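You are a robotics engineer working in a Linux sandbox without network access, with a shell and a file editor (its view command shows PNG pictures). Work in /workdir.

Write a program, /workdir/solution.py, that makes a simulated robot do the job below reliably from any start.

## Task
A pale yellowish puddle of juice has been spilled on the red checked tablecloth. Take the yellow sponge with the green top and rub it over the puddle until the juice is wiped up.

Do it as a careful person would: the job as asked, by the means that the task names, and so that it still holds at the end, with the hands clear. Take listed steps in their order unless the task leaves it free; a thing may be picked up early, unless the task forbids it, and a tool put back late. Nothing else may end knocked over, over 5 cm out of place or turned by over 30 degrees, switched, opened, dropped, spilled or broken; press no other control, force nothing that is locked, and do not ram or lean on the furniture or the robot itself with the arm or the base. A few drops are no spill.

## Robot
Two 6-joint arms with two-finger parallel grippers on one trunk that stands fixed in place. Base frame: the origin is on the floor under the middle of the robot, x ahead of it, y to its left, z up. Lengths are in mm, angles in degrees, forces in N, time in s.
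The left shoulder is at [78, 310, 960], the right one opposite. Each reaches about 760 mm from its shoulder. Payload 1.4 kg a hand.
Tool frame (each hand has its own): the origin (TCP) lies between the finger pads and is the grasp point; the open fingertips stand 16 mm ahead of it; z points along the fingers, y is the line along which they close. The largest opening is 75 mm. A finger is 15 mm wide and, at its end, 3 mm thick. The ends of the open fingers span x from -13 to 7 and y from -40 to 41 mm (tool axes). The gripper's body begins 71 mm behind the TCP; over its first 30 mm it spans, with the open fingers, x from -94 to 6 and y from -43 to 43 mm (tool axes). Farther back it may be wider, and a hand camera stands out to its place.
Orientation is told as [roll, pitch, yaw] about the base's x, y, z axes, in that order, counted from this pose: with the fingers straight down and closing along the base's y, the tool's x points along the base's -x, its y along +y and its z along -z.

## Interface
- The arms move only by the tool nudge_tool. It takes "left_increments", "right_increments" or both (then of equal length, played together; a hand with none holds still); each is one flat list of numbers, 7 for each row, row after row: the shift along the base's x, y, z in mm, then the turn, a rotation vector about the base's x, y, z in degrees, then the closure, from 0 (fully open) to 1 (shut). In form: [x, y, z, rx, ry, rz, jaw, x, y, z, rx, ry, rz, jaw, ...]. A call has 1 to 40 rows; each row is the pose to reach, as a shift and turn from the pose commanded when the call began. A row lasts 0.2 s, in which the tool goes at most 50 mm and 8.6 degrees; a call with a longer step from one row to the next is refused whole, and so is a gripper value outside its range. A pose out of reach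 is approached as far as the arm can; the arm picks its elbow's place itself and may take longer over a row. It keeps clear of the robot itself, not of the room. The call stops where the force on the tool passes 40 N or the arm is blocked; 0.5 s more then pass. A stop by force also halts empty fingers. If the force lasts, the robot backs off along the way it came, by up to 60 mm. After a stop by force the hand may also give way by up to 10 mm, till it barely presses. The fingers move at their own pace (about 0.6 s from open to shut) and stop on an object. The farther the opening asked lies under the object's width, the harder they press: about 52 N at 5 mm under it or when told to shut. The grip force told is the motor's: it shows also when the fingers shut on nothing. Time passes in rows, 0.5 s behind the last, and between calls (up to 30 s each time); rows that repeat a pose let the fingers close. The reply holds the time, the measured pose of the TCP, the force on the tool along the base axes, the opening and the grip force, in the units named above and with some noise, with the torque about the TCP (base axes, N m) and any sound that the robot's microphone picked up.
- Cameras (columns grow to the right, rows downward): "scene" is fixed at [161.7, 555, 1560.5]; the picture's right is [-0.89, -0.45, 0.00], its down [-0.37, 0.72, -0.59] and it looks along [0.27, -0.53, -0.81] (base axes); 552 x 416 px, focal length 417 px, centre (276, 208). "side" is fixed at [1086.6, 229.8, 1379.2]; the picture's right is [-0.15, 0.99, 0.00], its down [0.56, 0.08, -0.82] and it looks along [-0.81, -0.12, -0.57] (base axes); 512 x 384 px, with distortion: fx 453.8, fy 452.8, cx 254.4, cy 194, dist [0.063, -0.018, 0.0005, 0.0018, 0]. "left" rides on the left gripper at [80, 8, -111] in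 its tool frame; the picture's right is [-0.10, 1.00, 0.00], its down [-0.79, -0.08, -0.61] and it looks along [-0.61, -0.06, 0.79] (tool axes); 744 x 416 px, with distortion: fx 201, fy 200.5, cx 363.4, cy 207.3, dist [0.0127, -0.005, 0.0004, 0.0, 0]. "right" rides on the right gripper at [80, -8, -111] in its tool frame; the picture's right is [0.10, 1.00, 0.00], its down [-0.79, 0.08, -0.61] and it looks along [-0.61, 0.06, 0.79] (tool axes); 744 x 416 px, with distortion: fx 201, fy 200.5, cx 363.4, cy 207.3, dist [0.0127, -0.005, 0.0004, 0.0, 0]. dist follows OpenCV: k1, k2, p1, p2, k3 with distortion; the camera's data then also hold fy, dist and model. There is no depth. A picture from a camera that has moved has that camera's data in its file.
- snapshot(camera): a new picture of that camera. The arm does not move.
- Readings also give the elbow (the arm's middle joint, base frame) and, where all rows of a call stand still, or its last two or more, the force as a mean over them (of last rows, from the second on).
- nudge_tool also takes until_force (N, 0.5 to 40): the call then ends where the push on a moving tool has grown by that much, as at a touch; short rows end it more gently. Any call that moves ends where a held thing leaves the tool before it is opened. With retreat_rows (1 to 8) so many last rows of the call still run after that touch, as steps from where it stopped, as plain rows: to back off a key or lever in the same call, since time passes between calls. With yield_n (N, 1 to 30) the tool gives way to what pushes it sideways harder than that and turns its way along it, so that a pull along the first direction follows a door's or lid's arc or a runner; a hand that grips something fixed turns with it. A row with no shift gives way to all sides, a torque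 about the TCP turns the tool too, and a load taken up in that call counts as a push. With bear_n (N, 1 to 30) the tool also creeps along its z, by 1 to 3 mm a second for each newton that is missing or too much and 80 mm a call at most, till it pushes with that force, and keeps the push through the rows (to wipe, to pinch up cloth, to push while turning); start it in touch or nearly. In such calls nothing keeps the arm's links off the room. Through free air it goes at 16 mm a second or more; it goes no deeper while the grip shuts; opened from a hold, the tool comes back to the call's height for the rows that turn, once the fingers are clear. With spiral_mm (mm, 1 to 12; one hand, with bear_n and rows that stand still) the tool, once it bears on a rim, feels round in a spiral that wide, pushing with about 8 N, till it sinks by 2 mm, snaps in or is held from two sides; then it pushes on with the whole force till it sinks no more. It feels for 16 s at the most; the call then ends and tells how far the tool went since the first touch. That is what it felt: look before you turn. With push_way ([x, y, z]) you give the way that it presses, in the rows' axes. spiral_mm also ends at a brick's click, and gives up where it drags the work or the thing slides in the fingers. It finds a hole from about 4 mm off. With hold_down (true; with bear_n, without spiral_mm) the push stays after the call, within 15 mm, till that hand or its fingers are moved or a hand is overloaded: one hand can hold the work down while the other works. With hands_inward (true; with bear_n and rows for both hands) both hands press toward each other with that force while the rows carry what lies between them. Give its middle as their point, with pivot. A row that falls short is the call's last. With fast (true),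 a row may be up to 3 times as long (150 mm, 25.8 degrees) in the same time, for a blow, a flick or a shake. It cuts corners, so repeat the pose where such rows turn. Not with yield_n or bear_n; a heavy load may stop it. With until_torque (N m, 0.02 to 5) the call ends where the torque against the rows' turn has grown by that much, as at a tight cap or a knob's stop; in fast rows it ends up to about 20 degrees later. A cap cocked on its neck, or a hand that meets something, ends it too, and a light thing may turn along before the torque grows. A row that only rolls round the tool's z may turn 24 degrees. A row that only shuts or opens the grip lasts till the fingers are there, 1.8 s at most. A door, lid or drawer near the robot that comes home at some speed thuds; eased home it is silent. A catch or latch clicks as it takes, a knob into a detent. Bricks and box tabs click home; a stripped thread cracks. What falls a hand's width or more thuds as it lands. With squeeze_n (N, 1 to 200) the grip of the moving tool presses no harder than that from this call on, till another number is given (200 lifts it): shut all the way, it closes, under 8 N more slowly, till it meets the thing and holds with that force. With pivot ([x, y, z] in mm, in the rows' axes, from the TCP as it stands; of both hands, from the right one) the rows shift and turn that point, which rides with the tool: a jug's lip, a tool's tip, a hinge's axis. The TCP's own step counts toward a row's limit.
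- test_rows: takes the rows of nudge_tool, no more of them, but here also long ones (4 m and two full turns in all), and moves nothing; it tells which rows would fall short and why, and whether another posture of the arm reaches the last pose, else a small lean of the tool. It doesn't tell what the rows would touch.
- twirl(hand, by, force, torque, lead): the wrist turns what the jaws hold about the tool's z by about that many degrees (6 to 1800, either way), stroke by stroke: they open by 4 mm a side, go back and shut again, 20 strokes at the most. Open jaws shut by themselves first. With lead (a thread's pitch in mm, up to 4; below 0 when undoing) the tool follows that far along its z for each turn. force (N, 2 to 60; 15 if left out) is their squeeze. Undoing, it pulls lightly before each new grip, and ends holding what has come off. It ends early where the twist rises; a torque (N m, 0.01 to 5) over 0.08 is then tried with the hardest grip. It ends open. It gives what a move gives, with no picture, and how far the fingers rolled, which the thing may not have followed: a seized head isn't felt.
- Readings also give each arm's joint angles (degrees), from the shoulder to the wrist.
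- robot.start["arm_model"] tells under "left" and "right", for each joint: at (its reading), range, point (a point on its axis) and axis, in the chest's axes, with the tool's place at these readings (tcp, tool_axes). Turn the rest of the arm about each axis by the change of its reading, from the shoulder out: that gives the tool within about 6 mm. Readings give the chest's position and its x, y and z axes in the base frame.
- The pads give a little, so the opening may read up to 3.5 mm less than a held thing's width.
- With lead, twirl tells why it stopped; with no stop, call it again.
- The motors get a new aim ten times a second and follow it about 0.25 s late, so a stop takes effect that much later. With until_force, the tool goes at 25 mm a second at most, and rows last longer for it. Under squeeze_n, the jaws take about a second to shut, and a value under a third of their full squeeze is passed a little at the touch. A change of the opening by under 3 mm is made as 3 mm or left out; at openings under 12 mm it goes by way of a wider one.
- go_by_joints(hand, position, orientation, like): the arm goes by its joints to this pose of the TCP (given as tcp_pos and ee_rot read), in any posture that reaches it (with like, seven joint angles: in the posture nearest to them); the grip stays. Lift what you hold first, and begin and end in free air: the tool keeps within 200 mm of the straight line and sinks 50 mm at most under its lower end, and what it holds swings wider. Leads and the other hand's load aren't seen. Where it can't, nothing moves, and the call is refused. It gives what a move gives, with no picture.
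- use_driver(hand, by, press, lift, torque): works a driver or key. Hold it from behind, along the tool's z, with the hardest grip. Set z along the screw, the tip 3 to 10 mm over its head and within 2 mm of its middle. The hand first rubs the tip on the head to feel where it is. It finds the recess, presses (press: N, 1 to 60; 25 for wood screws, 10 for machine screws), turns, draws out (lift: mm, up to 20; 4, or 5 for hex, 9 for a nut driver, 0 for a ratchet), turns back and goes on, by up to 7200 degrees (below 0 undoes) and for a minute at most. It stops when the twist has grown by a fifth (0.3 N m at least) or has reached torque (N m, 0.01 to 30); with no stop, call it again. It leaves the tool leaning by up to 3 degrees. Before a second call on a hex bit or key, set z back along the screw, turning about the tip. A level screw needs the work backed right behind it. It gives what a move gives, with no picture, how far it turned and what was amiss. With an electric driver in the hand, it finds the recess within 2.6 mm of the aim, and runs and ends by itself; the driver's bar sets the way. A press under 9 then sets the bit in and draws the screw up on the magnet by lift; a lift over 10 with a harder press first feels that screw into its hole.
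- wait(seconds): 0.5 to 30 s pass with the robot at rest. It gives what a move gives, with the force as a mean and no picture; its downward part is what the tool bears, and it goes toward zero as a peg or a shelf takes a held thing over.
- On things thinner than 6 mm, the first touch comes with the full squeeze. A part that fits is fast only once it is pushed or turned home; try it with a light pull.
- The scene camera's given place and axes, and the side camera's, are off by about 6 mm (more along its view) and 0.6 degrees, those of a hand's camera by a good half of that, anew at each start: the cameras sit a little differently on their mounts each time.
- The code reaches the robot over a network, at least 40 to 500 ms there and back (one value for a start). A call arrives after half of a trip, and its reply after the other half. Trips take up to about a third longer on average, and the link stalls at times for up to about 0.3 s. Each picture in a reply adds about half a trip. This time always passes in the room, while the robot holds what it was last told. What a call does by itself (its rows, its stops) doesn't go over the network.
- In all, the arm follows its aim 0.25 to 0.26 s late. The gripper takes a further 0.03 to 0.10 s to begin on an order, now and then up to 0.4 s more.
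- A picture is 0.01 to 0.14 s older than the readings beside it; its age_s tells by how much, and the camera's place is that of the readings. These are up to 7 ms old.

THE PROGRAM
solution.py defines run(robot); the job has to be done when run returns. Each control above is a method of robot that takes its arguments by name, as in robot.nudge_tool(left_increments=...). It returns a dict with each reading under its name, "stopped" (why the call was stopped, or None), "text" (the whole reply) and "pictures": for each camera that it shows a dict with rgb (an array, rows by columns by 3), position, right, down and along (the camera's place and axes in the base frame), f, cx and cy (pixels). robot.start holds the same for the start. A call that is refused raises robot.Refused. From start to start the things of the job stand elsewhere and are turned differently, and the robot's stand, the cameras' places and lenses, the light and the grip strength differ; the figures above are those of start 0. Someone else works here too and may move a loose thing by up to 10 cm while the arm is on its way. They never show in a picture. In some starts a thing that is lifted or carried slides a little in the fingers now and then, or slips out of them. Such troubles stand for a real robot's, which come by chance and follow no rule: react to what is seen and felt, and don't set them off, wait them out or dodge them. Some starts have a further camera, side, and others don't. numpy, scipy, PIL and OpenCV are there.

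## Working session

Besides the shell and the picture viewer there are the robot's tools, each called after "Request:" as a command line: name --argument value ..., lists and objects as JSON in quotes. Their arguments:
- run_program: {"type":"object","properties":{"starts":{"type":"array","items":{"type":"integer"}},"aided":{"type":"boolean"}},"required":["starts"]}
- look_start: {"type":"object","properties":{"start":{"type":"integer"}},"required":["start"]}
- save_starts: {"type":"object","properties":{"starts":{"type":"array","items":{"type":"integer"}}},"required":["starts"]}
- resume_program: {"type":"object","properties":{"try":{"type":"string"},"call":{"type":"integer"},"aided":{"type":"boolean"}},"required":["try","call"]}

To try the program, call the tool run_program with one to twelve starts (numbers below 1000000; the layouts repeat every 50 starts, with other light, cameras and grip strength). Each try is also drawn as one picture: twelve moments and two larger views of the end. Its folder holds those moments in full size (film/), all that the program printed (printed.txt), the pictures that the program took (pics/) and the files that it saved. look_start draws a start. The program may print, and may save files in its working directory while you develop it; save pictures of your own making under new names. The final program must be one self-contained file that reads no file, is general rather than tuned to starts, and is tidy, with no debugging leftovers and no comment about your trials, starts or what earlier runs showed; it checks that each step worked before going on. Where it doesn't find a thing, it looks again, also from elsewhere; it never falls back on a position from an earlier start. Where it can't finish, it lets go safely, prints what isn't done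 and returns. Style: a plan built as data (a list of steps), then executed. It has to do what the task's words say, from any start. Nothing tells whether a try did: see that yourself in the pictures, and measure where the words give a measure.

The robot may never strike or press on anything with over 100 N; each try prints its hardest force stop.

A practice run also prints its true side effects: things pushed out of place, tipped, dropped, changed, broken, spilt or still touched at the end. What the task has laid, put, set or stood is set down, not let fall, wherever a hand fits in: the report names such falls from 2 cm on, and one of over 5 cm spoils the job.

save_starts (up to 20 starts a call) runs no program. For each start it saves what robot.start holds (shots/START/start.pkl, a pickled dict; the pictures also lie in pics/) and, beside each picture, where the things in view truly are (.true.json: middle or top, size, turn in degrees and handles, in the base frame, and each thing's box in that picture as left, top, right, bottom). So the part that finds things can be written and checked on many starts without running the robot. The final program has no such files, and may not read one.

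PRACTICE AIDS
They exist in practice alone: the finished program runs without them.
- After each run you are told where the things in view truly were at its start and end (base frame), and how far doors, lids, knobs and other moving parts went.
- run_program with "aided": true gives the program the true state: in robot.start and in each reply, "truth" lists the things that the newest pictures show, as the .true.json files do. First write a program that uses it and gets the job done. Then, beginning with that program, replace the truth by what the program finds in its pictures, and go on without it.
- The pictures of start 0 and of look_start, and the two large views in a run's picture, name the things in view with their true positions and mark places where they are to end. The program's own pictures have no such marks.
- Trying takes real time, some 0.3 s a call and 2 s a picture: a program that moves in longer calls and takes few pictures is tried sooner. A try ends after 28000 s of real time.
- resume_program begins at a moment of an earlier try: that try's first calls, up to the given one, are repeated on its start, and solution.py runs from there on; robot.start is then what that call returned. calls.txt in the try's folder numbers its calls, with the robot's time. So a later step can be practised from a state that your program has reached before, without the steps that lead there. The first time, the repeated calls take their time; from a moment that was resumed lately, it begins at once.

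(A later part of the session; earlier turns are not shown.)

View /workdir/m.png

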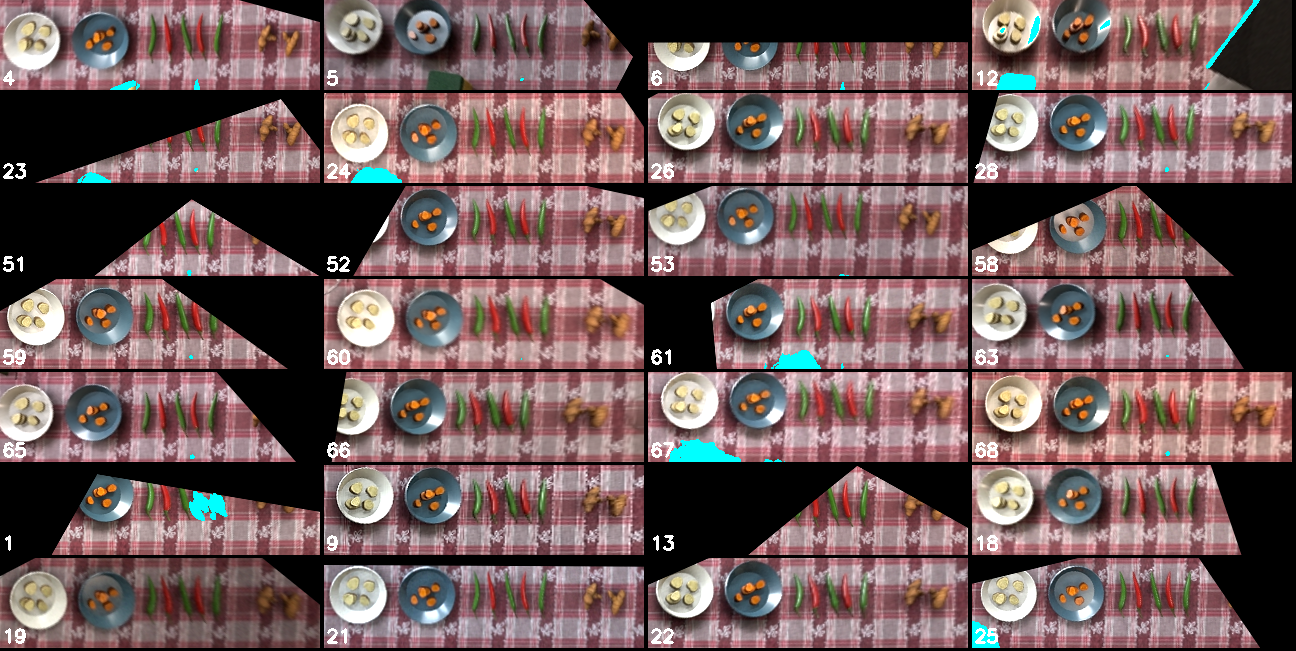

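```bash
cd /workdir; ls; ls runs | tail -30; cat build.sh; wc -l src/*; cat runs/016_start1/trace.txt | head -80
```

```text
build.sh
c1.py
common.py
dbg.py
e1.py
e2.py
e3.py
e4.py
e5.py
e6.py
e7.py
ed.py
f1.py
f2.py
f3.py
feat.pkl
k1.py
kin.py
lib0.py
m.png
mm.py
montage.py
pics
r1.py
r2.py
r3.py
r4.py
runs
shots
sol.py
solution.py
src
src_old
start0
t1.py
t10.py
t11.py
t12.py
t13.py
t14.py
t2.py
t3.py
t4.py
t5.py
t6.py
t7.py
t8.py
t9.py
v1.py
012_start24
013_start24
014_start12
014_start23
014_start24
014_start26
014_start28
014_start4
014_start5
014_start6
015_start51
015_start52
015_start53
015_start58
015_start59
015_start60
015_start61
015_start63
015_start65
015_start66
015_start67
015_start68
016_start1
016_start13
016_start18
016_start19
016_start21
016_start22
016_start25
016_start9
#!/bin/bash
cd /workdir; cat src/[a-f]_*.py > sol.py
if [ "$1" = final ]; then cp sol.py solution.py; else cat sol.py dbg.py $1 > solution.py; fi
python3 -m pyflakes sol.py 2>/dev/null; python3 -c "import sol"
  103 src/a_head.py
  170 src/b_view.py
  106 src/c_map.py
  202 src/d_rig.py
  104 src/e_grasp.py
  311 src/f_job.py
  996 total
[0.0] withdraw left ->  @[373.4, 206.6, 948.5] [0.4, -0.4, 0.0] F[0.4, 0.3, 0.5] g75.1/0.1 
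[2.9] move left [270.0, 520.0, 960.0] .. ->  @[268.8, 519.7, 960.4] [0.9, 0.1, 0.3] F[-3.7, -3.3, -1.9] g75.1/0.0 
[2.9] withdraw right ->  @[324.8, -72.2, 948.6] [0.3, 0.0, 0.1] F[0.7, 0.1, 0.2] g75.1/0.0 
[5.5] move right [300.0, -400.0, 960.0] .. ->  @[298.7, -400.3, 960.3] [-0.2, 0.1, 0.0] F[-3.9, 1.4, -3.1] g75.1/0.1 
[9.3] move right [487.5, -102.2, 865.0] .. ->  @[487.7, -103.6, 868.3] [0.5, -20.1, 24.7] F[-8.5, -5.3, -1.3] g75.1/0.1 
[9.3] withdraw right ->  @[487.7, -103.6, 868.3] [0.5, -20.1, 24.7] F[-8.5, -5.3, -1.3] g75.1/0.1 
[12.5] move right [300.0, -400.0, 960.0] .. ->  @[298.9, -396.0, 952.7] [0.2, 0.9, -0.1] F[2.0, 0.6, -1.4] g75.1/0.1 
[12.5] find_puddle -> (23268, [500.0, -97.0, 760.0])  
[12.5] find_sponge -> P(426,231,792.0,-49)  
[12.5] handover_place P(426,231,792.0,-49) [P(463,-198,792.0,12)] -> P(490,63,792.0,10)  
[12.5] plan -> park(right) pick_up(left,handover,()) lay_down(left,handover) park(left) pick_up(right,handover,[P(463,-198,792.0,12)]) wipe() lay_down(right,handover) check_cloth() park(right) pick_up(left,home,()) lay_down(left,home) park(left) park(right)  (4.7s)
[21.1] move left [417.8, 239.5, 890.1] .. ->  @[415.3, 241.3, 890.7] [-0.7, -9.7, -48.5] F[-5.1, 0.8, 0.7] g75.1/0.1 
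[21.1] measure_sponge left -> P(409,217,795.6,-48)  
   stroke [414.0, 215.9, 845.2] [0.0, -11.0, -48.6] [0.6, 0.8, 2.9] 75.1 0.1
[24.3] approach left [408.5, 218.3, 841.6] .. ->  @[414.0, 215.9, 845.2] [0.0, -11.0, -48.6] F[0.6, 0.8, 2.9] g75.1/0.1 
[24.3] measure_sponge left -> P(407,218,795.1,-48)  
   stroke [406.7, 219.9, 830.7] [0.0, -10.0, -47.7] [4.1, -1.3, 1.3] 75.1 0.1
[27.1] approach left [406.0, 219.4, 831.1] .. ->  @[406.7, 219.9, 830.7] [0.0, -10.0, -47.7] F[4.1, -1.3, 1.3] g75.1/0.1 
[27.1] measure_sponge left -> P(407,219,795.0,-48)  
[30.4] lower_to left 789.0 ->  @[407.1, 219.3, 789.2] [0.1, -10.0, -47.7] F[0.4, 0.8, 2.7] g75.1/0.0 
[31.4] set_opening left 36.0 ->  @[407.2, 219.1, 789.0] [0.1, -10.0, -47.8] F[-1.6, 0.4, 2.5] g37.4/8.5 
[31.4] check_hold left ->  @[407.2, 219.1, 789.0] [0.1, -10.0, -47.8] F[-1.6, 0.4, 2.5] g37.4/8.5 [1.   0.57] Grasp(tilt=10, roll=0, back=0) 
[33.0] check_hold left ->  @[400.9, 220.8, 822.5] [-0.9, -8.4, -47.6] F[0.9, 0.6, -2.9] g37.4/6.9 [1.   0.39] Grasp(tilt=10, roll=0, back=0) 
[33.0] pick_up left handover () ->   
[36.5] move left [488.5, 62.7, 819.0] .. ->  @[492.8, 62.5, 829.9] [0.1, -11.3, 10.2] F[2.4, -0.2, 0.8] g37.4/7.4 
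[36.5] check_hold left ->  @[492.8, 62.5, 829.9] [0.1, -11.3, 10.2] F[2.4, -0.2, 0.8] g37.4/7.4 [1.   0.42] Grasp(tilt=10, roll=0, back=0) 
   stroke [490.6, 62.2, 813.9] [-0.2, -10.1, 10.0] [2.9, -0.9, 2.0] 37.4 7.1
[38.9] approach left [488.5, 62.7, 809.0] .. ->  @[490.6, 62.2, 813.9] [-0.2, -10.1, 10.0] F[2.9, -0.9, 2.0] g37.4/7.1 
   stroke [488.5, 62.4, 801.8] [0.0, -10.0, 10.0] [3.9, -1.6, 1.4] 37.4 7.1
[41.1] approach left [488.5, 62.7, 803.0] .. ->  @[488.5, 62.4, 801.8] [0.0, -10.0, 10.0] F[3.9, -1.6, 1.4] g37.4/7.1 
[41.1] check_hold left ->  @[488.5, 62.4, 801.8] [0.0, -10.0, 10.0] F[3.9, -1.6, 1.4] g37.4/7.1 [1.   0.45] Grasp(tilt=10, roll=0, back=0) 
[42.2] lower_to left 793.0 ->  @[488.6, 61.8, 794.9] [0.0, -10.0, 10.0] F[1.2, -0.2, 3.2] g37.4/7.0 
[43.2] set_opening left 75.0 ->  @[487.7, 62.3, 792.6] [0.4, -9.9, 9.9] F[-1.6, 1.5, 2.0] g75.1/0.0 
[47.6] withdraw left ->  @[418.4, 54.1, 855.4] [1.6, -8.4, 9.5] F[1.3, 0.1, -2.9] g75.1/0.0 
[47.6] measure_sponge left -> P(489,66,795.5,9)  
[47.6] lay_down left handover ->   
[47.6] withdraw left ->  @[418.4, 54.1, 855.4] [1.6, -8.4, 9.5] F[1.3, 0.1, -2.9] g75.1/0.0 
[51.7] move left [270.0, 520.0, 960.0] .. ->  @[272.0, 516.6, 970.9] [-0.1, -1.2, 0.9] F[-4.7, -5.1, -3.6] g75.1/0.0 
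[56.3] move right [460.9, 61.4, 888.9] .. ->  @[462.1, 58.2, 896.0] [0.1, -25.4, 9.7] F[-8.8, -9.1, -3.3] g75.1/0.1 
[56.3] measure_sponge right -> P(492,68,793.2,7)  
   stroke [485.8, 70.0, 834.1] [-1.0, -24.9, 7.5] [-5.4, -3.4, 0.6] 75.1 0.0
[59.5] approach right [488.2, 67.7, 839.2] .. ->  @[485.8, 70.0, 834.1] [-1.0, -24.9, 7.5] F[-5.4, -3.4, 0.6] g75.1/0.0 
[59.5] measure_sponge right -> P(492,66,792.9,7)  
   stroke [490.1, 67.9, 836.1] [1.0, -25.9, 6.9] [2.6, 4.2, 1.0] 75.1 0.1
[62.0] approach right [488.2, 66.1, 828.9] .. ->  @[490.1, 67.9, 836.1] [1.0, -25.9, 6.9] F[2.6, 4.2, 1.0] g75.1/0.1 
[62.0] measure_sponge right -> P(492,67,792.8,7)  
[65.7] lower_to right 786.8 ->  @[491.5, 67.1, 786.0] [1.0, -26.0, 6.8] F[0.2, 1.3, 0.7] g75.1/0.1 
[66.9] set_opening right 36.0 ->  @[491.7, 67.3, 786.1] [0.9, -25.8, 6.8] F[-4.1, -3.0, 2.4] g37.4/8.2 
[66.9] check_hold right ->  @[491.7, 67.3, 786.1] [0.9, -25.8, 6.8] F[-4.1, -3.0, 2.4] g37.4/8.2 [1.   0.88] Grasp(tilt=25, roll=0, back=0) 
[68.5] check_hold right ->  @[487.2, 62.7, 809.7] [-0.6, -23.9, 7.5] F[-1.2, -0.6, -0.9] g37.4/8.1 [1.   0.75] Grasp(tilt=25, roll=0, back=0) 
[68.5] pick_up right handover [P(463,-198,792.0,12)] ->   
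[70.5] move right [532.9, 1.4, 816.8] .. ->  @[533.1, 3.6, 821.8] [0.6, -25.2, 12.0] F[11.4, 8.0, -1.6] g37.4/7.7 
[70.5] check_hold right ->  @[533.1, 3.6, 821.8] [0.6, -25.2, 12.0] F[11.4, 8.0, -1.6] g37.4/7.7 [1.   0.75] Grasp(tilt=25, roll=0, back=0) 
   stroke [537.1, 5.1, 824.6] [0.7, -26.7, 12.3] [5.1, 3.7, 1.7] 37.4 8.0
[72.9] approach right [532.9, 1.4, 806.8] .. ->  @[537.1, 5.1, 824.6] [0.7, -26.7, 12.3] F[5.1, 3.7, 1.7] g37.4/8.0 
   stroke [532.5, 1.1, 800.6] [0.1, -25.1, 12.3] [-4.2, -1.8, 2.6] 37.4 8.3
[75.1] approach right [532.9, 1.4, 800.8] .. ->  @[532.5, 1.1, 800.6] [0.1, -25.1, 12.3] F[-4.2, -1.8, 2.6] g37.4/8.3 
[75.1] check_hold right ->  @[532.5, 1.1, 800.6] [0.1, -25.1, 12.3] F[-4.2, -1.8, 2.6] g37.4/8.3 [1.   0.75] Grasp(tilt=25, roll=0, back=0) 
[76.2] lower_to right 790.8 ->  @[533.5, 1.8, 791.0] [0.2, -25.2, 12.3] F[0.1, 0.9, 1.5] g37.4/7.9 
[79.2] touch_down right ->  @[534.4, 2.0, 784.2] [0.3, -25.5, 12.2] F[-1.9, -0.5, 2.4] g37.7/9.1 
   stroke [573.1, -145.2, 782.3] [4.1, -26.9, 12.4] [3.9, 5.1, 1.8] 37.4 8.2
[83.7] check_hold right ->  @[573.1, -145.2, 782.3] [4.1, -26.9, 12.4] F[3.9, 5.1, 1.8] g37.4/8.2 [1.   0.98] Grasp(tilt=25, roll=0, back=0) 
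   stroke [513.2, -22.5, 784.0] [-2.4, -26.1, 12.3] [-5.4, -6.7, 2.7] 37.4 8.0
[88.6] check_hold right ->  @[513.2, -22.5, 784.0] [-2.4, -26.1, 12.3] F[-5.4, -6.7, 2.7] g37.4/8.0 [1.   0.97] Grasp(tilt=25, roll=0, back=0) 
   stroke [520.1, -162.9, 781.7] [4.5, -27.1, 12.3] [2.4, 5.1, 0.9] 37.4 8.3
[93.6] check_hold right ->  @[520.1, -162.9, 781.7] [4.5, -27.1, 12.3] F[2.4, 5.1, 0.9] g37.4/8.3 [1.   0.96] Grasp(tilt=25, roll=0, back=0) 
   stroke [458.4, -38.5, 782.9] [-3.4, -26.1, 12.4] [-3.8, -7.6, 3.1] 37.4 8.1
[98.6] check_hold right ->  @[458.4, -38.5, 782.9] [-3.4, -26.1, 12.4] F[-3.8, -7.6, 3.1] g37.4/8.1 [1.   0.98] Grasp(tilt=25, roll=0, back=0) 
   stroke [466.0, -177.0, 781.5] [4.6, -27.3, 12.1] [3.3, 5.2, 2.2] 37.4 8.5
[102.9] check_hold right ->  @[466.0, -177.0, 781.5] [4.6, -27.3, 12.1] F[3.3, 5.2, 2.2] g37.4/8.5 [1.   0.97] Grasp(tilt=25, roll=0, back=0) 
   stroke [443.7, -105.1, 781.7] [-3.6, -26.5, 12.4] [-1.0, -5.8, 4.5] 37.4 8.3
[106.3] check_hold right ->  @[443.7, -105.1, 781.7] [-3.6, -26.5, 12.4] F[-1.0, -5.8, 4.5] g37.4/8.3 [1.   0.97] Grasp(tilt=25, roll=0, back=0) 
   stroke [491.0, -170.4, 780.9] [4.6, -26.8, 12.4] [1.8, 5.3, 1.1] 37.4 8.9
[111.9] check_hold right ->  @[491.0, -170.4, 780.9] [4.6, -26.8, 12.4] F[1.8, 5.3, 1.1] g37.4/8.9 [1.   0.96] Grasp(tilt=25, roll=0, back=0) 
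   stroke [485.7, -32.3, 782.3] [-3.2, -26.0, 12.3] [-3.3, -6.1, 3.5] 37.4 8.4
[116.8] check_hold right ->  @[485.7, -32.3, 782.3] [-3.2, -26.0, 12.3] F[-3.3, -6.1, 3.5] g37.4/8.4 [1.   0.98] Grasp(tilt=25, roll=0, back=0) 
   stroke [545.7, -156.0, 781.1] [4.5, -26.7, 12.5] [-0.2, 4.7, 1.9] 37.4 8.0
[121.8] check_hold right ->  @[545.7, -156.0, 781.1] [4.5, -26.7, 12.5] F[-0.2, 4.7, 1.9] g37.4/8.0 [1.   0.95] Grasp(tilt=25, roll=0, back=0) 
   stroke [541.7, -17.6, 783.4] [-2.3, -26.0, 12.1] [-10.5, -10.1, 3.0] 37.4 8.4
[126.8] check_hold right ->  @[541.7, -17.6, 783.4] [-2.3, -26.0, 12.1] F[-10.5, -10.1, 3.0] g37.4/8.4 [1.   0.96] Grasp(tilt=25, roll=0, back=0) 
```

```bash
cd /workdir; cat src/a_head.py src/b_view.py src/c_map.py
```

```text
"""Wipe a puddle of juice off the tablecloth with the sponge.

Lengths are in mm and angles in degrees, in the robot's base frame.
"""
from collections import namedtuple
from functools import lru_cache
from itertools import product

import cv2
import numpy as np
from scipy import ndimage
from scipy.optimize import least_squares
from scipy.spatial.transform import Rotation

TABLE_Z = 760.0                 # nominal; each grasp measures the height anew
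SPONGE_L, SPONGE_W, SPONGE_H = 93.0, 63.0, 32.0
SPONGE_CORNER = 7.0             # radius of its upright edges
SCOURER_H = 6.0                 # thickness of its green layer

# Outline of an open finger as the hand camera sees it, in the tool frame.
FINGER_EDGE = np.array([[-22, 37.5, -15], [-9, 37.5, 2], [4, 37.5, 16.5],
                        [5, 41, 15.5], [5, 46.5, -12], [5, 54.5, -31]])
FINGER_ROOT = np.array([[5, 66, -50], [5, 66, -75], [-50, 37.5, -45]])
PALM = np.array([[5, -66, -60], [5, 66, -60], [5, 45, -125], [5, -45, -125]])

OPENING = 75.0
TIP_LENGTH = 16.0               # from the TCP to the fingertips
TIP_CLEARANCE = 10.0            # from the fingertips to the table in a grasp
GRIP_WIDTH = 36.0               # the foam is pinched to this width
HOLD_FORCE = 2.0                # least grip force that shows foam between the fingers, N
HOVER = 42.0                    # height over the grasp of the last look
CARRY = 30.0                    # height over the table of a carried sponge
SAG = 4.0                       # the lifted sponge hangs so much lower in the fingers
RUN_IN = 24.0                   # length of the straight way down to an exact pose
BACKLASH = 15.0                 # by so much the soft arm falls short when it starts upward
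LEAST_ELBOW_BEND = 30.0
PARK = {"left": np.array([270.0, 520.0, 960.0]), "right": np.array([300.0, -400.0, 960.0])}
LOOKOUTS = [("left", 330.0), ("left", 150.0), ("right", 0.0), ("right", -200.0)]  # hand and y

WIPE_MARGIN = 14.0              # the strokes cover so much more than the juice that was seen
CREEP = 26.0                    # the puddle may spread by so much while the sponge is fetched
LANE_SPACING = 36.0
LEAST_STROKE = 110.0
THING_CLEARANCE = 14.0          # from the wiping sponge to other things
DRAG = (12.0, 32.0)             # the hand trails its command by this much when it rubs lightly
IN_PLACE = (30.0, 20.0)         # a sponge that is off by less distance and angle lies in its place
MOST_ATTEMPTS = 14
MOST_WIPES = 4

DRY_TINT, WET_TINT = 0.05, 0.06
SPONGE_GLOW = 38.0              # the foam tints the cloth this far round it
CELL = 2.0                      # the table is mapped in cells of this size
GRID = np.stack(np.meshgrid(np.arange(260, 840, CELL), np.arange(-480, 560, CELL), [TABLE_Z],
                            indexing="ij"), -1)[:, :, 0]

UP = np.array([0.0, 0.0, 1.0])
FINGERS_DOWN = np.diag([-1.0, 1.0, -1.0])


# ---------------------------------------------------------------- geometry

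def turn(vector):
    return cv2.Rodrigues(np.radians(np.asarray(vector, float)))[0]


def turn_vector(matrix):
    return Rotation.from_matrix(matrix).as_rotvec(degrees=True)


def remainder(move, done):
    """What is left of a move (a shift and a turn vector) after part of it is done."""
    return np.r_[move[:3] - done[:3], turn_vector(turn(move[3:]) @ turn(done[3:]).T)]


def heading(yaw):
    return np.array([np.cos(np.radians(yaw)), np.sin(np.radians(yaw)), 0.0])


def bearing(vector):
    return np.degrees(np.arctan2(vector[1], vector[0]))


def wrap(angle, period=360.0):
    return (angle + period / 2) % period - period / 2


def flat_distance(a, b):
    return float(np.hypot(a[0] - b[0], a[1] - b[1]))


def tool_axes(yaw, tilt, roll=0.0):
    """Fingers down, leaning by tilt toward the heading yaw and by roll to its left."""
    return turn(yaw * UP) @ turn([roll, 0, 0]) @ turn([0, -tilt, 0]) @ FINGERS_DOWN


def tool_yaw(tool):
    return bearing(np.cross(tool[:, 1], UP))


def read_pose(reply, hand):
    angles = Rotation.from_euler("xyz", reply[hand + "_ee_rot"], degrees=True)
    return np.array(reply[hand + "_tcp_pos"], float), angles.as_matrix() @ FINGERS_DOWN


# ------------------------------------------------------------------ vision

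class View:
    """One picture with its camera.

    tool is the pose of the hand that carries the camera; balls, as (centre,
    radius), enclose the arms that may stand in a fixed camera's way.
    """

    def __init__(self, picture, tool=None, balls=()):
        self.rgb = np.asarray(picture["rgb"])[..., :3].astype(np.float32)
        self.position = np.array(picture["position"], float)
        self.axes = np.array([picture[k] for k in ("right", "down", "along")], float)
        self.focal = np.array([picture["f"], picture.get("fy") or picture["f"]], float)
        self.centre = np.array([picture["cx"], picture["cy"]], float)
        dist = picture.get("dist")
        self.dist = np.zeros(5) if dist is None else np.array(dist, float)
        self.tool = tool
        self.balls = balls

    def ideal(self, points):
        """Distortion-free picture coordinates of points, in focal lengths."""
        local = (np.asarray(points, float) - self.position) @ self.axes.T
        return local[..., :2] / np.maximum(local[..., 2:], 1e-3)

    def project(self, points):
        xy = self.ideal(points)
        x, y = np.moveaxis(np.clip(xy, -2.2, 2.2), -1, 0)
        k1, k2, p1, p2, k3 = self.dist
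        r2 = x * x + y * y
        gain = 1 + r2 * (k1 + r2 * (k2 + r2 * k3))
        bent = np.stack([x * gain + 2 * p1 * x * y + p2 * (r2 + 2 * x * x),
                         y * gain + 2 * p2 * x * y + p1 * (r2 + 2 * y * y)], -1)
        return np.where(r2[..., None] < 4.8, bent, 3 * np.clip(xy, -9, 9)) * self.focal + self.centre

    def undistort(self, pixels):
        bent = (np.asarray(pixels, float) - self.centre) / self.focal
        return cv2.undistortPoints(bent.reshape(-1, 1, 2), np.eye(3), self.dist)[:, 0]

    def onto_plane(self, pixels, z):
        xy = self.undistort(pixels)
        rays = np.c_[xy, np.ones(len(xy))] @ self.axes
        return self.position + rays * (z - self.position[2]) / np.minimum(rays[:, 2:], -1e-3)

    def from_tool(self, points):
        return self.tool[0] + np.asarray(points) @ self.tool[1].T

    def usable(self):
        """Pixels away from the border, from the arms and from the camera's own open gripper."""
        mask = np.zeros(self.rgb.shape[:2], np.uint8)
        mask[2:-2, 2:-2] = 1
        for centre, radius in self.balls:
            depth = (centre - self.position) @ self.axes[2]
            if depth > radius:
                pixel = self.ideal(centre) * self.focal + self.centre
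                cv2.circle(mask, [int(value) for value in pixel], int(radius * self.focal[0] / depth), 0, -1)
        if self.tool is not None:
            finger = np.vstack([FINGER_EDGE, FINGER_ROOT])
            for part in (finger, finger * [1, -1, 1], PALM):
                outline = self.project(self.from_tool(part)).round().astype(np.int32)
                cv2.fillPoly(mask, [outline], 0)
                cv2.polylines(mask, [outline], True, 0, 7)
        return mask > 0


def finger_contrast(view, offsets):
    """How well the fingers' outline fits the picture for each shift of the camera on its mount."""
    shade = np.log(cv2.GaussianBlur(view.rgb[..., 0], (0, 0), 0.8) + 10)
    total = np.zeros(len(offsets))
    for side in (1, -1):
        edge = FINGER_EDGE * [1, side, 1]
        line = np.vstack([np.linspace(a, b, 8, endpoint=False) for a, b in zip(edge, edge[1:])])
        outline = view.project(view.from_tool(line))
        normal = np.gradient(outline, axis=0)[:, ::-1] * [1, -1]
        normal /= np.linalg.norm(normal, axis=1, keepdims=True)
        normal *= np.sign(np.sum(normal * (outline - outline.mean(0))))
        pixels = view.project(view.from_tool(line[None] - offsets[:, None]))
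        outside, inside = (ndimage.map_coordinates(shade, (pixels + d * normal).T[::-1], order=1)
                           for d in (1.5, -1.5))
        total += np.tanh((outside - inside) / 0.6).mean(0)
    return total


def mount_offset(views):
    """The hand camera's true place less its given one, in the tool frame."""
    best = np.zeros(3)
    for span, step in ((13.5, 1.5), (1.5, 0.3)):
        ticks = np.arange(-span, span + step / 2, step)
        offsets = best + np.stack(np.meshgrid(ticks, ticks, ticks), -1).reshape(-1, 3)
        score = np.mean([finger_contrast(view, offsets) for view in views], axis=0)
        best = offsets[np.argmax(score - 6e-4 * np.sum(offsets ** 2, axis=1))]
    return best


# top: middle of the green face; lean: how the picture's level differs from the true one
Sponge = namedtuple("Sponge", "top yaw lean misfit")


def scourer_points(top, yaw, lean):
    """Points whose hull is the sponge's green layer."""
    angles = np.radians(np.arange(0, 360, 22.5) + 11.25)
    way = np.c_[np.cos(angles), np.sin(angles)]
    core = np.sign(way) * (np.array([SPONGE_L, SPONGE_W]) / 2 - SPONGE_CORNER)
    rings = [np.c_[core + way * (SPONGE_CORNER - inset), np.full(len(way), -depth)]
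             for inset, depth in ((1.5, 0), (0, 1.5), (0, SCOURER_H))]
    return top + np.vstack(rings) @ (turn([*lean, 0]) @ turn(yaw * UP)).T


def hull_distance(points, corners):
    """Signed distance of picture points from the convex hull of corners."""
    hull = corners[cv2.convexHull(corners.astype(np.float32), returnPoints=False)[:, 0]]
    normal = (np.roll(hull, -1, 0) - hull)[:, ::-1] * [1, -1]
    normal /= np.linalg.norm(normal, axis=1, keepdims=True) + 1e-12
    return np.max(points @ normal.T - np.sum(hull * normal, 1), axis=1)


def fit_sponge(view, outline, guess, yaw):
    """Fit the green layer to outline pixels; a hand camera's height and level are left looser."""
    seen = view.undistort(outline) * view.focal[0]
    slack = np.array([2.0, 0.1, 0.1] if view.tool is None else [12.0, 4.0, 4.0])
    weight = np.sqrt(40 / len(seen))

    def gaps(x):
        return hull_distance(seen, view.ideal(scourer_points(x[:3], x[3], x[4:])) * view.focal[0])

    def residuals(x):
        gap = gaps(x)
        return np.r_[weight * gap / (1 + gap ** 2) ** 0.25, 0.5 * np.r_[x[2] - guess[2], x[4:]] / slack]

    fits = [least_squares(residuals, np.r_[guess, yaw + quarter, 0, 0], max_nfev=40) for quarter in (0, 90)]
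    x = min(fits, key=lambda fit: fit.cost).x
    pixel = np.linalg.norm(x[:3] - view.position) / view.focal[0]
    return Sponge(x[:3], wrap(x[3], 180), x[4:], np.percentile(np.abs(gaps(x)), 85) * pixel)


def sponge_colours(rgb):
    """Masks of the scourer's green and of the foam's yellow."""
    red, green, blue = cv2.split(rgb)
    is_green = (green > 1.08 * red + 1) & (green > blue)
    return is_green, ~is_green & (green > 1.5 * blue + 2) & (red < 1.7 * green)


def find_sponges(view):
    """The green patches on the table that have the sponge's shape and yellow beside them."""
    zoom = 2
    size = np.array(view.rgb.shape[1::-1]) * zoom
    green, yellow = sponge_colours(cv2.resize(cv2.GaussianBlur(view.rgb, (0, 0), 0.7), tuple(size)))
    green = cv2.morphologyEx(green.astype(np.uint8), cv2.MORPH_OPEN, np.ones((5, 5), np.uint8))
    by_yellow = ndimage.uniform_filter(yellow.astype(np.float32), 11) > 0.15
    usable = view.usable()
    found = []
    for contour in cv2.findContours(green, cv2.RETR_EXTERNAL, cv2.CHAIN_APPROX_NONE)[0]:
        if len(contour) < 60 or by_yellow[contour[:, 0, 1], contour[:, 0, 0]].mean() < 0.08:
            continue
        pixels = (contour[:, 0] + 0.5) / zoom - 0.5
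        plan = view.onto_plane(pixels, TABLE_Z + SPONGE_H)[:, :2].astype(np.float32)
        middle, _, angle = cv2.minAreaRect(plan)
        share = cv2.contourArea(plan) / (SPONGE_L * SPONGE_W)
        if not (0.45 < share < 2.0 and 200 < middle[0] < 850 and abs(middle[1]) < 650):
            continue
        clear = usable[tuple(pixels.round().astype(int).clip(0, size // zoom - 1).T[::-1])]
        if clear.mean() < 0.55:
            continue
        outline = pixels[clear][::max(1, int(clear.sum()) // 120)]
        sponge = fit_sponge(view, outline, np.array([*middle, TABLE_Z + SPONGE_H]), angle)
        if sponge.misfit < 4 and np.linalg.norm(sponge.lean) < 14:
            found.append(sponge)
    return found


def disc(radius):
    size = 2 * int(round(radius / CELL)) + 1
    return cv2.getStructuringElement(cv2.MORPH_ELLIPSE, (size, size))


def grown(mask, radius):
    return cv2.dilate(mask.astype(np.uint8), disc(radius)) > 0


def shrunk(mask, radius):
    return ~grown(~mask, radius)


def patches(mask):
    labels, count = ndimage.label(mask)
    return [labels == k for k in range(1, count + 1)]


def spread(values):
    return np.ptp(np.percentile(values, [5, 95]))


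def clearance(blocked):
    """For each cell, its distance from the nearest blocked one."""
    return ndimage.distance_transform_edt(np.pad(~blocked, 1))[1:-1, 1:-1] * CELL


def at_points(cells, points):
    index = (points[..., :2] - GRID[0, 0, :2]) / CELL
    return ndimage.map_coordinates(cells, np.moveaxis(index, -1, 0), order=0, mode="nearest")


class TableMap:
    """A picture redrawn from above on GRID and sorted into dry cloth, wet cloth and the rest.

    The cloth's greys and reds lie on one line in the plane of log(R/G) and
    log(G/B); juice takes away blue and so lifts a colour off that line.
    specks are the wet cells that stand out from the picture's grain; marks
    are all coloured cells but the sponge's.
    """

    def __init__(self, view):
        pixels = view.project(GRID).astype(np.float32)
        drawn = cv2.remap(cv2.GaussianBlur(view.rgb, (0, 0), 0.6), pixels, None, cv2.INTER_LINEAR)
        usable = cv2.remap(view.usable().astype(np.uint8), pixels, None, cv2.INTER_NEAREST) > 0
        rays = GRID - view.position
        steep = -rays[..., 2] > 0.25 * np.linalg.norm(rays, axis=-1)
        self.seen = shrunk(usable & steep, 4)
        red, green, blue = cv2.split(np.log(cv2.GaussianBlur(drawn, (0, 0), 1.0) + 4))
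        self.shade, self.redness = red, red - green
        reds = self.seen & (self.redness > 0.2) & (self.redness < 0.8)
        if reds.sum() > 200:
            self.tint = self.lift_off_cloth(green - blue, reds)
        else:
            self.tint, self.seen = np.zeros_like(red), np.zeros_like(reds)
        plain = self.seen & (np.abs(self.tint) < DRY_TINT) & (self.redness > -0.04)
        self.cloth = plain & grown(shrunk(plain & (self.redness > 0.25), 2), 36)
        coloured = self.seen & ((self.tint > 0.33) | (self.redness < -0.12) | (self.redness > 1.25))
        coloured = grown(shrunk(coloured, 2), 2)
        self.sponge = np.zeros_like(coloured)
        for patch in patches(grown(coloured, 4)):
            if np.sum(patch & (self.redness < -0.12)) * CELL ** 2 > 0.5 * SPONGE_L * SPONGE_W:
                self.sponge |= patch
        tinted = self.seen & (self.tint > WET_TINT)
        self.wet = tinted & ~grown(coloured, 8) & ~grown(self.sponge, 10)
        glow = grown(self.sponge, SPONGE_GLOW)
        self.specks = grown(shrunk(self.wet & ~glow, 3), 3)
        self.marks = (coloured & ~self.sponge) | grown(shrunk(tinted & ~glow, 2), 2)

    def lift_off_cloth(self, yellowness, reds):
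        """How much yellower each cell is than dry cloth, whose colour is fitted from its red checks on."""
        redness = self.redness
        level = yellowness + 0.16 * redness
        tint = level - np.percentile(level[reds], 6) - 0.015
        x, y = np.moveaxis(GRID[..., :2] - GRID[reds][:, :2].mean(0), -1, 0) / 500
        terms = np.stack([np.ones_like(x), redness, redness ** 2, x, y], -1)
        for limit in (0.045, 0.04, 0.035, 0.035):
            dry = self.seen & (np.abs(tint) < limit) & (redness > 0.06) & (redness < 0.8)
            a, b = terms[dry], level[dry]
            stiffness = np.diag([1e-6, 2e-4, 2e-4, 2e-3, 2e-3]) * (len(a) + 1)
            tint = level - terms @ np.linalg.solve(a.T @ a + stiffness, a.T @ b)
        return tint

    def looks_like_puddle(self, patch):
        """A puddle is roundish and evenly tinted, with cloth round it and the checks showing through."""
        area, core = patch.sum() * CELL ** 2, shrunk(patch, 4)
        ring = grown(patch, 24) & ~grown(patch, 8) & self.seen
        if not (1800 < area < 25000 and ring.any()):
            return False
        enclosing = 4 * np.pi * np.linalg.eigvalsh(np.cov(GRID[patch][:, :2].T))[-1]
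        return (area > 0.38 * enclosing and self.cloth[ring].mean() > 0.66
                and spread(self.tint[core]) < 0.14 and spread(self.redness[core]) > 0.15
                and spread(self.shade[core]) < 0.9
                and abs(np.median(self.shade[core]) - np.median(self.shade[ring])) < 0.35)

    def puddles(self):
        return [patch for patch in patches(grown(shrunk(self.wet, 10), 10)) if self.looks_like_puddle(patch)]


def wet_spots(tables):
    """The specks that are shown by at least as many pictures as show dry cloth all round them."""
    ayes = np.sum([grown(table.specks, 16) for table in tables], axis=0)
    noes = np.sum([shrunk(table.cloth, 16) for table in tables], axis=0)
    return np.any([table.specks for table in tables], axis=0) & (ayes >= noes)
```

```bash
cd /workdir; cat src/d_rig.py src/e_grasp.py
```

```text
# ------------------------------------------------------------------- robot

class Setback(Exception):
    """A step did not work; the job is looked at and planned again."""


class Arm:
    """Kinematics of one arm, to tell which poses it reaches with room to spare."""

    def __init__(self, start, hand):
        model = start["arm_model"][hand]
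        chest, origin = np.array(start["chest axes"], float), np.array(start["chest position"], float)
        self.real = real = np.linalg.norm(model["axis"], axis=1) > 0.5
        self.angles = np.array(model["at"], float)[real]
        self.low, self.high = (np.array(model["range"], float)[real] + [6, -6]).T
        self.low[2] = LEAST_ELBOW_BEND
        self.points = np.array(model["point"], float)[real] @ chest + origin
        self.axes = np.array(model["axis"], float)[real] @ chest
        self.tool = np.array(model["tcp"]) @ chest + origin, (np.array(model["tool_axes"]) @ chest).T

    def forward(self, angles):
        rotation, shift, points, axes = np.eye(3), np.zeros(3), [], []
        for change, point, axis in zip(angles - self.angles, self.points, self.axes):
            points.append(rotation @ point + shift)
            axes.append(rotation @ axis)
            rotation = rotation @ turn(axis * change)
            shift = points[-1] - rotation @ point
        return rotation @ self.tool[0] + shift, rotation @ self.tool[1], np.array(points), np.array(axes)

    def balls(self, readings):
        """Balls that enclose the arm at these joint readings."""
        tcp, _, points, _ = self.forward(np.array(readings, float)[self.real])
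        links = [(centre, 55) for a, b in zip(points, points[1:]) for centre in np.linspace(a, b, 8)]
        return links + [(centre, 90) for centre in np.linspace(points[-1], tcp, 4)[:-1]]

    def outward(self, point):
        return bearing(point - self.points[0])

    def reaches(self, position, tool):
        angles = self.angles.clip(self.low, self.high)
        angles[0] += self.axes[0, 2] * wrap(self.outward(position) - self.outward(self.points[3]))
        least = np.inf
        for count in range(25):
            here, axes_here, points, axes = self.forward(angles)
            error = np.r_[position - here, 3.5 * turn_vector(tool @ axes_here.T)]
            if np.linalg.norm(error) < 1:
                return True
            if count > 5 and np.linalg.norm(error) > 0.97 * least:
                break
            least = np.linalg.norm(error)
            jacobian = np.vstack([np.radians(np.cross(axes, here - points).T), 3.5 * axes.T])
            step = jacobian.T @ np.linalg.solve(jacobian @ jacobian.T + 0.02 * np.eye(6), error)
            angles = (angles + step * min(1, 25 / np.abs(step).max())).clip(self.low, self.high)
        return False


class Rig:
    """The robot's moves and cameras, with its latest readings."""

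    def __init__(self, robot):
        self.robot = robot
        self.readings = robot.start
        self.arms = {hand: Arm(robot.start, hand) for hand in PARK}
        self.opening = {hand: OPENING for hand in PARK}
        pictures = robot.start["pictures"]
        self.fixed_cameras = [name for name in pictures if name not in PARK]
        self.finger_views = {hand: [View(pictures[hand], self.pose(hand))] for hand in PARK}
        self.mounts = {hand: views[0] for hand, views in self.finger_views.items()}
        self.offsets = {hand: mount_offset(views) for hand, views in self.finger_views.items()}

    def pose(self, hand):
        return read_pose(self.readings, hand)

    def look(self, camera, calibrate=False):
        picture = self.robot.snapshot(camera=camera)["pictures"][camera]
        if camera not in PARK:
            return View(picture, balls=[ball for hand, arm in self.arms.items()
                                        for ball in arm.balls(self.readings[hand + "_joint angles"])])
        first, view = self.mounts[camera], View(picture)
        motion = turn(turn_vector(view.axes.T @ first.axes))
        view.tool = view.position + motion @ (first.tool[0] - first.position), motion @ first.tool[1]
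        if calibrate:
            self.finger_views[camera] = self.finger_views[camera][-2:] + [View(picture, view.tool)]
            self.offsets[camera] = mount_offset(self.finger_views[camera])
        view.position = view.position + view.tool[1] @ self.offsets[camera]
        return view

    def send(self, hand, legs, step):
        """Go through legs, step mm a row; tell why the arm stopped, if it did."""
        rows, last = [], np.zeros(6)
        for leg in legs:
            length, angle = np.linalg.norm((leg - last).reshape(2, 3), axis=1)
            count = int(np.ceil(max(length / step, angle / 6, 1)))
            rows.extend(np.linspace(last, leg, count + 1)[1:])
            last = leg
        done, closure = np.zeros(6), 1 - self.opening[hand] / OPENING
        for first in range(0, len(rows), 40):
            part = rows[first:first + 40]
            flat = [float(value) for row in part for value in (*remainder(row, done), closure)]
            self.readings = self.robot.nudge_tool(**{hand + "_increments": flat})
            if self.readings["stopped"]:
                break
            done = part[-1]
        return self.readings["stopped"]

    def play(self, hand, legs, step):
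        """Go through legs, each a shift and a turn from the pose commanded now.

        Foam that gives between the fingers can be reported as lost, so the
        move goes on as long as the grip force shows that it is still there.
        """
        legs = np.array(legs, float)
        for _ in range(4):
            position, tool = self.pose(hand)
            stopped = self.send(hand, legs, step)
            if not stopped:
                return
            if not ("left the tool" in stopped and self.grips(hand)):
                break
            here, axes = self.pose(hand)
            legs = [remainder(leg, np.r_[here - position, turn_vector(axes @ tool.T)]) for leg in legs]
        raise Setback(f"the {hand} arm {stopped}")

    def shift(self, hand, vector, step=12):
        self.play(hand, [[*vector, 0, 0, 0]], step)

    def move(self, hand, position, tool=None, step=25):
        """Go to a pose by the readings; a wide turn leads through the outward heading."""
        here, axes = self.pose(hand)
        tool = axes if tool is None else tool
        swing = tool_yaw(tool) - tool_yaw(axes)
        if abs(swing) > 120:
            self.move(hand, (here + position) / 2, turn(swing / 2 * UP) @ axes, step)
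            self.move(hand, position, tool, step)
            return
        self.play(hand, [[*(position - here), *turn_vector(tool @ axes.T)]], step)
        if flat_distance(self.pose(hand)[0], position) > 35:
            raise Setback(f"the {hand} hand did not get where it was sent")

    def approach(self, hand, position, tool):
        """Come down to a nearby pose by a loop that is the same each time.

        The soft joints rest off their aim according to the way they last
        moved. The loop repeats that error, so a second go makes up for it,
        and it stays as it is when the hand goes on straight down.
        """
        here, axes = self.pose(hand)
        error = np.r_[position - here, turn_vector(tool @ axes.T)]
        above = error + np.r_[RUN_IN * UP, 0, 0, 0]
        detour = np.r_[15 * heading(self.arms[hand].outward(position) + 140), 3 * tool @ [0.6, 0, 1]]
        self.play(hand, [above + detour, above, error], step=8)

    def set_opening(self, hand, width):
        self.opening[hand] = width
        for _ in range(3):
            self.shift(hand, np.zeros(3))
            if abs(self.readings[hand + "_grip_width"] - width) < 3:
                return
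        raise Setback(f"the {hand} fingers do not move to {width:.0f} mm")

    def grips(self, hand):
        return self.opening[hand] < OPENING and self.readings[hand + "_grip_force"] > HOLD_FORCE

    def rise_to(self, hand, z):
        for _ in range(4):
            lack = z - self.pose(hand)[0][2]
            if lack < 8:
                return
            self.shift(hand, (lack + BACKLASH) * UP)
        raise Setback(f"the {hand} hand does not rise")

    def lower_to(self, hand, z):
        for short in (12, 0, 0):
            excess = self.pose(hand)[0][2] - z - short
            if excess > 2:
                self.shift(hand, -excess * UP, step=5)

    def withdraw(self, hand):
        """Draw the open fingers off the sponge's end, since rising beside it could roll it over."""
        position, tool = self.pose(hand)
        if position[2] < TABLE_Z + SPONGE_H + TIP_LENGTH + 8:
            self.shift(hand, 10 * UP - (SPONGE_L / 2 + 18) * heading(tool_yaw(tool)), step=7)
        self.rise_to(hand, TABLE_Z + 85)

    def touch_down(self, hand):
        """Push down till the hand stops following, then ease off so that the sponge just touches."""
        resisted = 0.0
        for _ in range(14):
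            before = self.pose(hand)[0][2]
            self.shift(hand, -8 * UP, step=4)
            z = self.pose(hand)[0][2]
            resisted = max(resisted + 8 - (before - z), 0)
            if resisted > (5 if z < TABLE_Z + SPONGE_H + 10 else 35):
                self.shift(hand, (resisted - 2) * UP, step=4)
                return
        raise Setback("the sponge did not meet the table")

    def park(self, hand):
        if np.linalg.norm(self.pose(hand)[0] - PARK[hand]) > 40:
            self.withdraw(hand)
            self.move(hand, PARK[hand], FINGERS_DOWN, step=35)


# ------------------------------------------------------ grasps and strokes

# The middle of the sponge's green face and the heading of its long side.
Place = namedtuple("Place", "x y z yaw")
# tilt, roll: the tool's attitude to the level sponge; back: how far behind its middle it is held
Grasp = namedtuple("Grasp", "tilt roll back")


def place_at(point, yaw, z=TABLE_Z + SPONGE_H):
    return Place(float(point[0]), float(point[1]), float(z), float(yaw))


def same_place(a, b, distance, angle):
    return flat_distance(a, b) < distance and abs(wrap(a.yaw - b.yaw, 180)) < angle


def grasp_cost(grasp):
    return (grasp.roll / 5) ** 2 + (grasp.back / 9) ** 2 + ((grasp.tilt - 15) / 18) ** 2


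GRASPS = sorted((Grasp(tilt, roll, back) for tilt in (0, 10, 20, 25, 30, 35, 40)
                 for roll in (0, 4, -4, 8, -8, 12, -12) for back in (0, 8, 16)), key=grasp_cost)


def grasp_pose(grasp, place):
    """The tool's pose when it holds the sponge at this place."""
    tool = tool_axes(place.yaw, grasp.tilt, grasp.roll)
    height = TIP_CLEARANCE + TIP_LENGTH + 30 * abs(np.sin(np.radians(grasp.roll)))
    behind = grasp.back * heading(place.yaw) + 8 * tool[:, 2] * [1, 1, 0]
    return np.array(place[:3]) + (height - SPONGE_H) * UP - behind, tool


@lru_cache(maxsize=None)
def reached_pose(arm, grasp, place):
    """The grasp's pose at a place from whichever end of the sponge the arm reaches, or None."""
    outward = arm.outward(np.array(place[:3]))
    aside = wrap(place.yaw - outward, 180)
    for angle in (aside, wrap(aside + 180)):
        position, tool = grasp_pose(grasp, place._replace(yaw=outward + angle))
        if abs(angle) < 112 and all(arm.reaches(position + z * UP, tool) for z in (HOVER + RUN_IN, 0)):
            return position, tool
    return None


def best_grasp(arm, places, preferred=()):
    """The most level and central grasp with which the arm reaches all the places, or None."""
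    return next((grasp for grasp in [*preferred, *GRASPS]
                 if all(reached_pose(arm, grasp, place) for place in places)), None)


def route_cost(arm, places):
    grasp = best_grasp(arm, places)
    return np.inf if grasp is None else grasp_cost(grasp)


def sits_well(view, grasp):
    """Whether a hand's picture shows the sponge's yellow end and green top where the grasp has them."""
    position, tool = grasp_pose(grasp, Place(0, 0, 0, 0))
    end, side = -SPONGE_L / 2, SPONGE_W / 2 - 8
    top = [[end, -side, 0], [end, side, 0], [end / 2, side / 2, 0], [end / 2, -side / 2, 0]]
    face = [[end, -side, -SCOURER_H], [end, side, -SCOURER_H], [end, side, -SPONGE_H], [end, -side, -SPONGE_H]]
    shares = []
    for corners, colour in zip((top, face), sponge_colours(cv2.GaussianBlur(view.rgb, (0, 0), 1.0))):
        inside = np.zeros(colour.shape, np.uint8)
        outline = view.project(view.from_tool((corners - position) @ tool))
        cv2.fillPoly(inside, [outline.round().astype(np.int32)], 1)
        shares.append(colour[inside > 0].mean())
    sits_well.shares = shares
    return min(shares) > 0.2


def plan_lanes(arm, juice, things):
    """Rows of places for the sponge, each running sideways, from far to near.

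    Together they cover the juice with a margin, and they bend back round other things.
    """
    cells = GRID[grown(juice, WIPE_MARGIN)]
    yaw = arm.outward(cells.mean(0)) / 2
    ahead, left = heading(yaw), heading(yaw + 90)
    depth, across = cells @ ahead, cells @ left
    room = clearance(things)
    rim = scourer_points(np.zeros(3), yaw, (0, 0))
    rim = np.vstack([rim, (rim + np.roll(rim, 1, 0)) / 2])
    longest = Grasp(tilt=40, roll=0, back=0)

    def drawn_back(point):
        for retreat in np.arange(0, 70, 5):
            place = place_at(point - retreat * ahead, yaw)
            if at_points(room, place[:3] + rim).min() > THING_CLEARANCE and reached_pose(arm, longest, place):
                return [place]
        return []

    far = max(depth.max() - SPONGE_L / 2 + 4, depth.mean() + 8)
    near = min(depth.min() + SPONGE_L / 2 - 4, depth.mean() - 8)
    lanes = []
    for level in np.linspace(far, near, int(np.ceil((far - near) / LANE_SPACING)) + 1):
        band = across[np.abs(depth - level) < SPONGE_L / 2]
        if band.size:
            stroke = max(np.ptp(band) - 20, LEAST_STROKE)
            stops = (band.max() + band.min()) / 2 + stroke * np.linspace(0.5, -0.5, 7)
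            lanes.append([place for stop in stops for place in drawn_back(level * ahead + stop * left)])
    return [lane for lane in lanes if lane]
```

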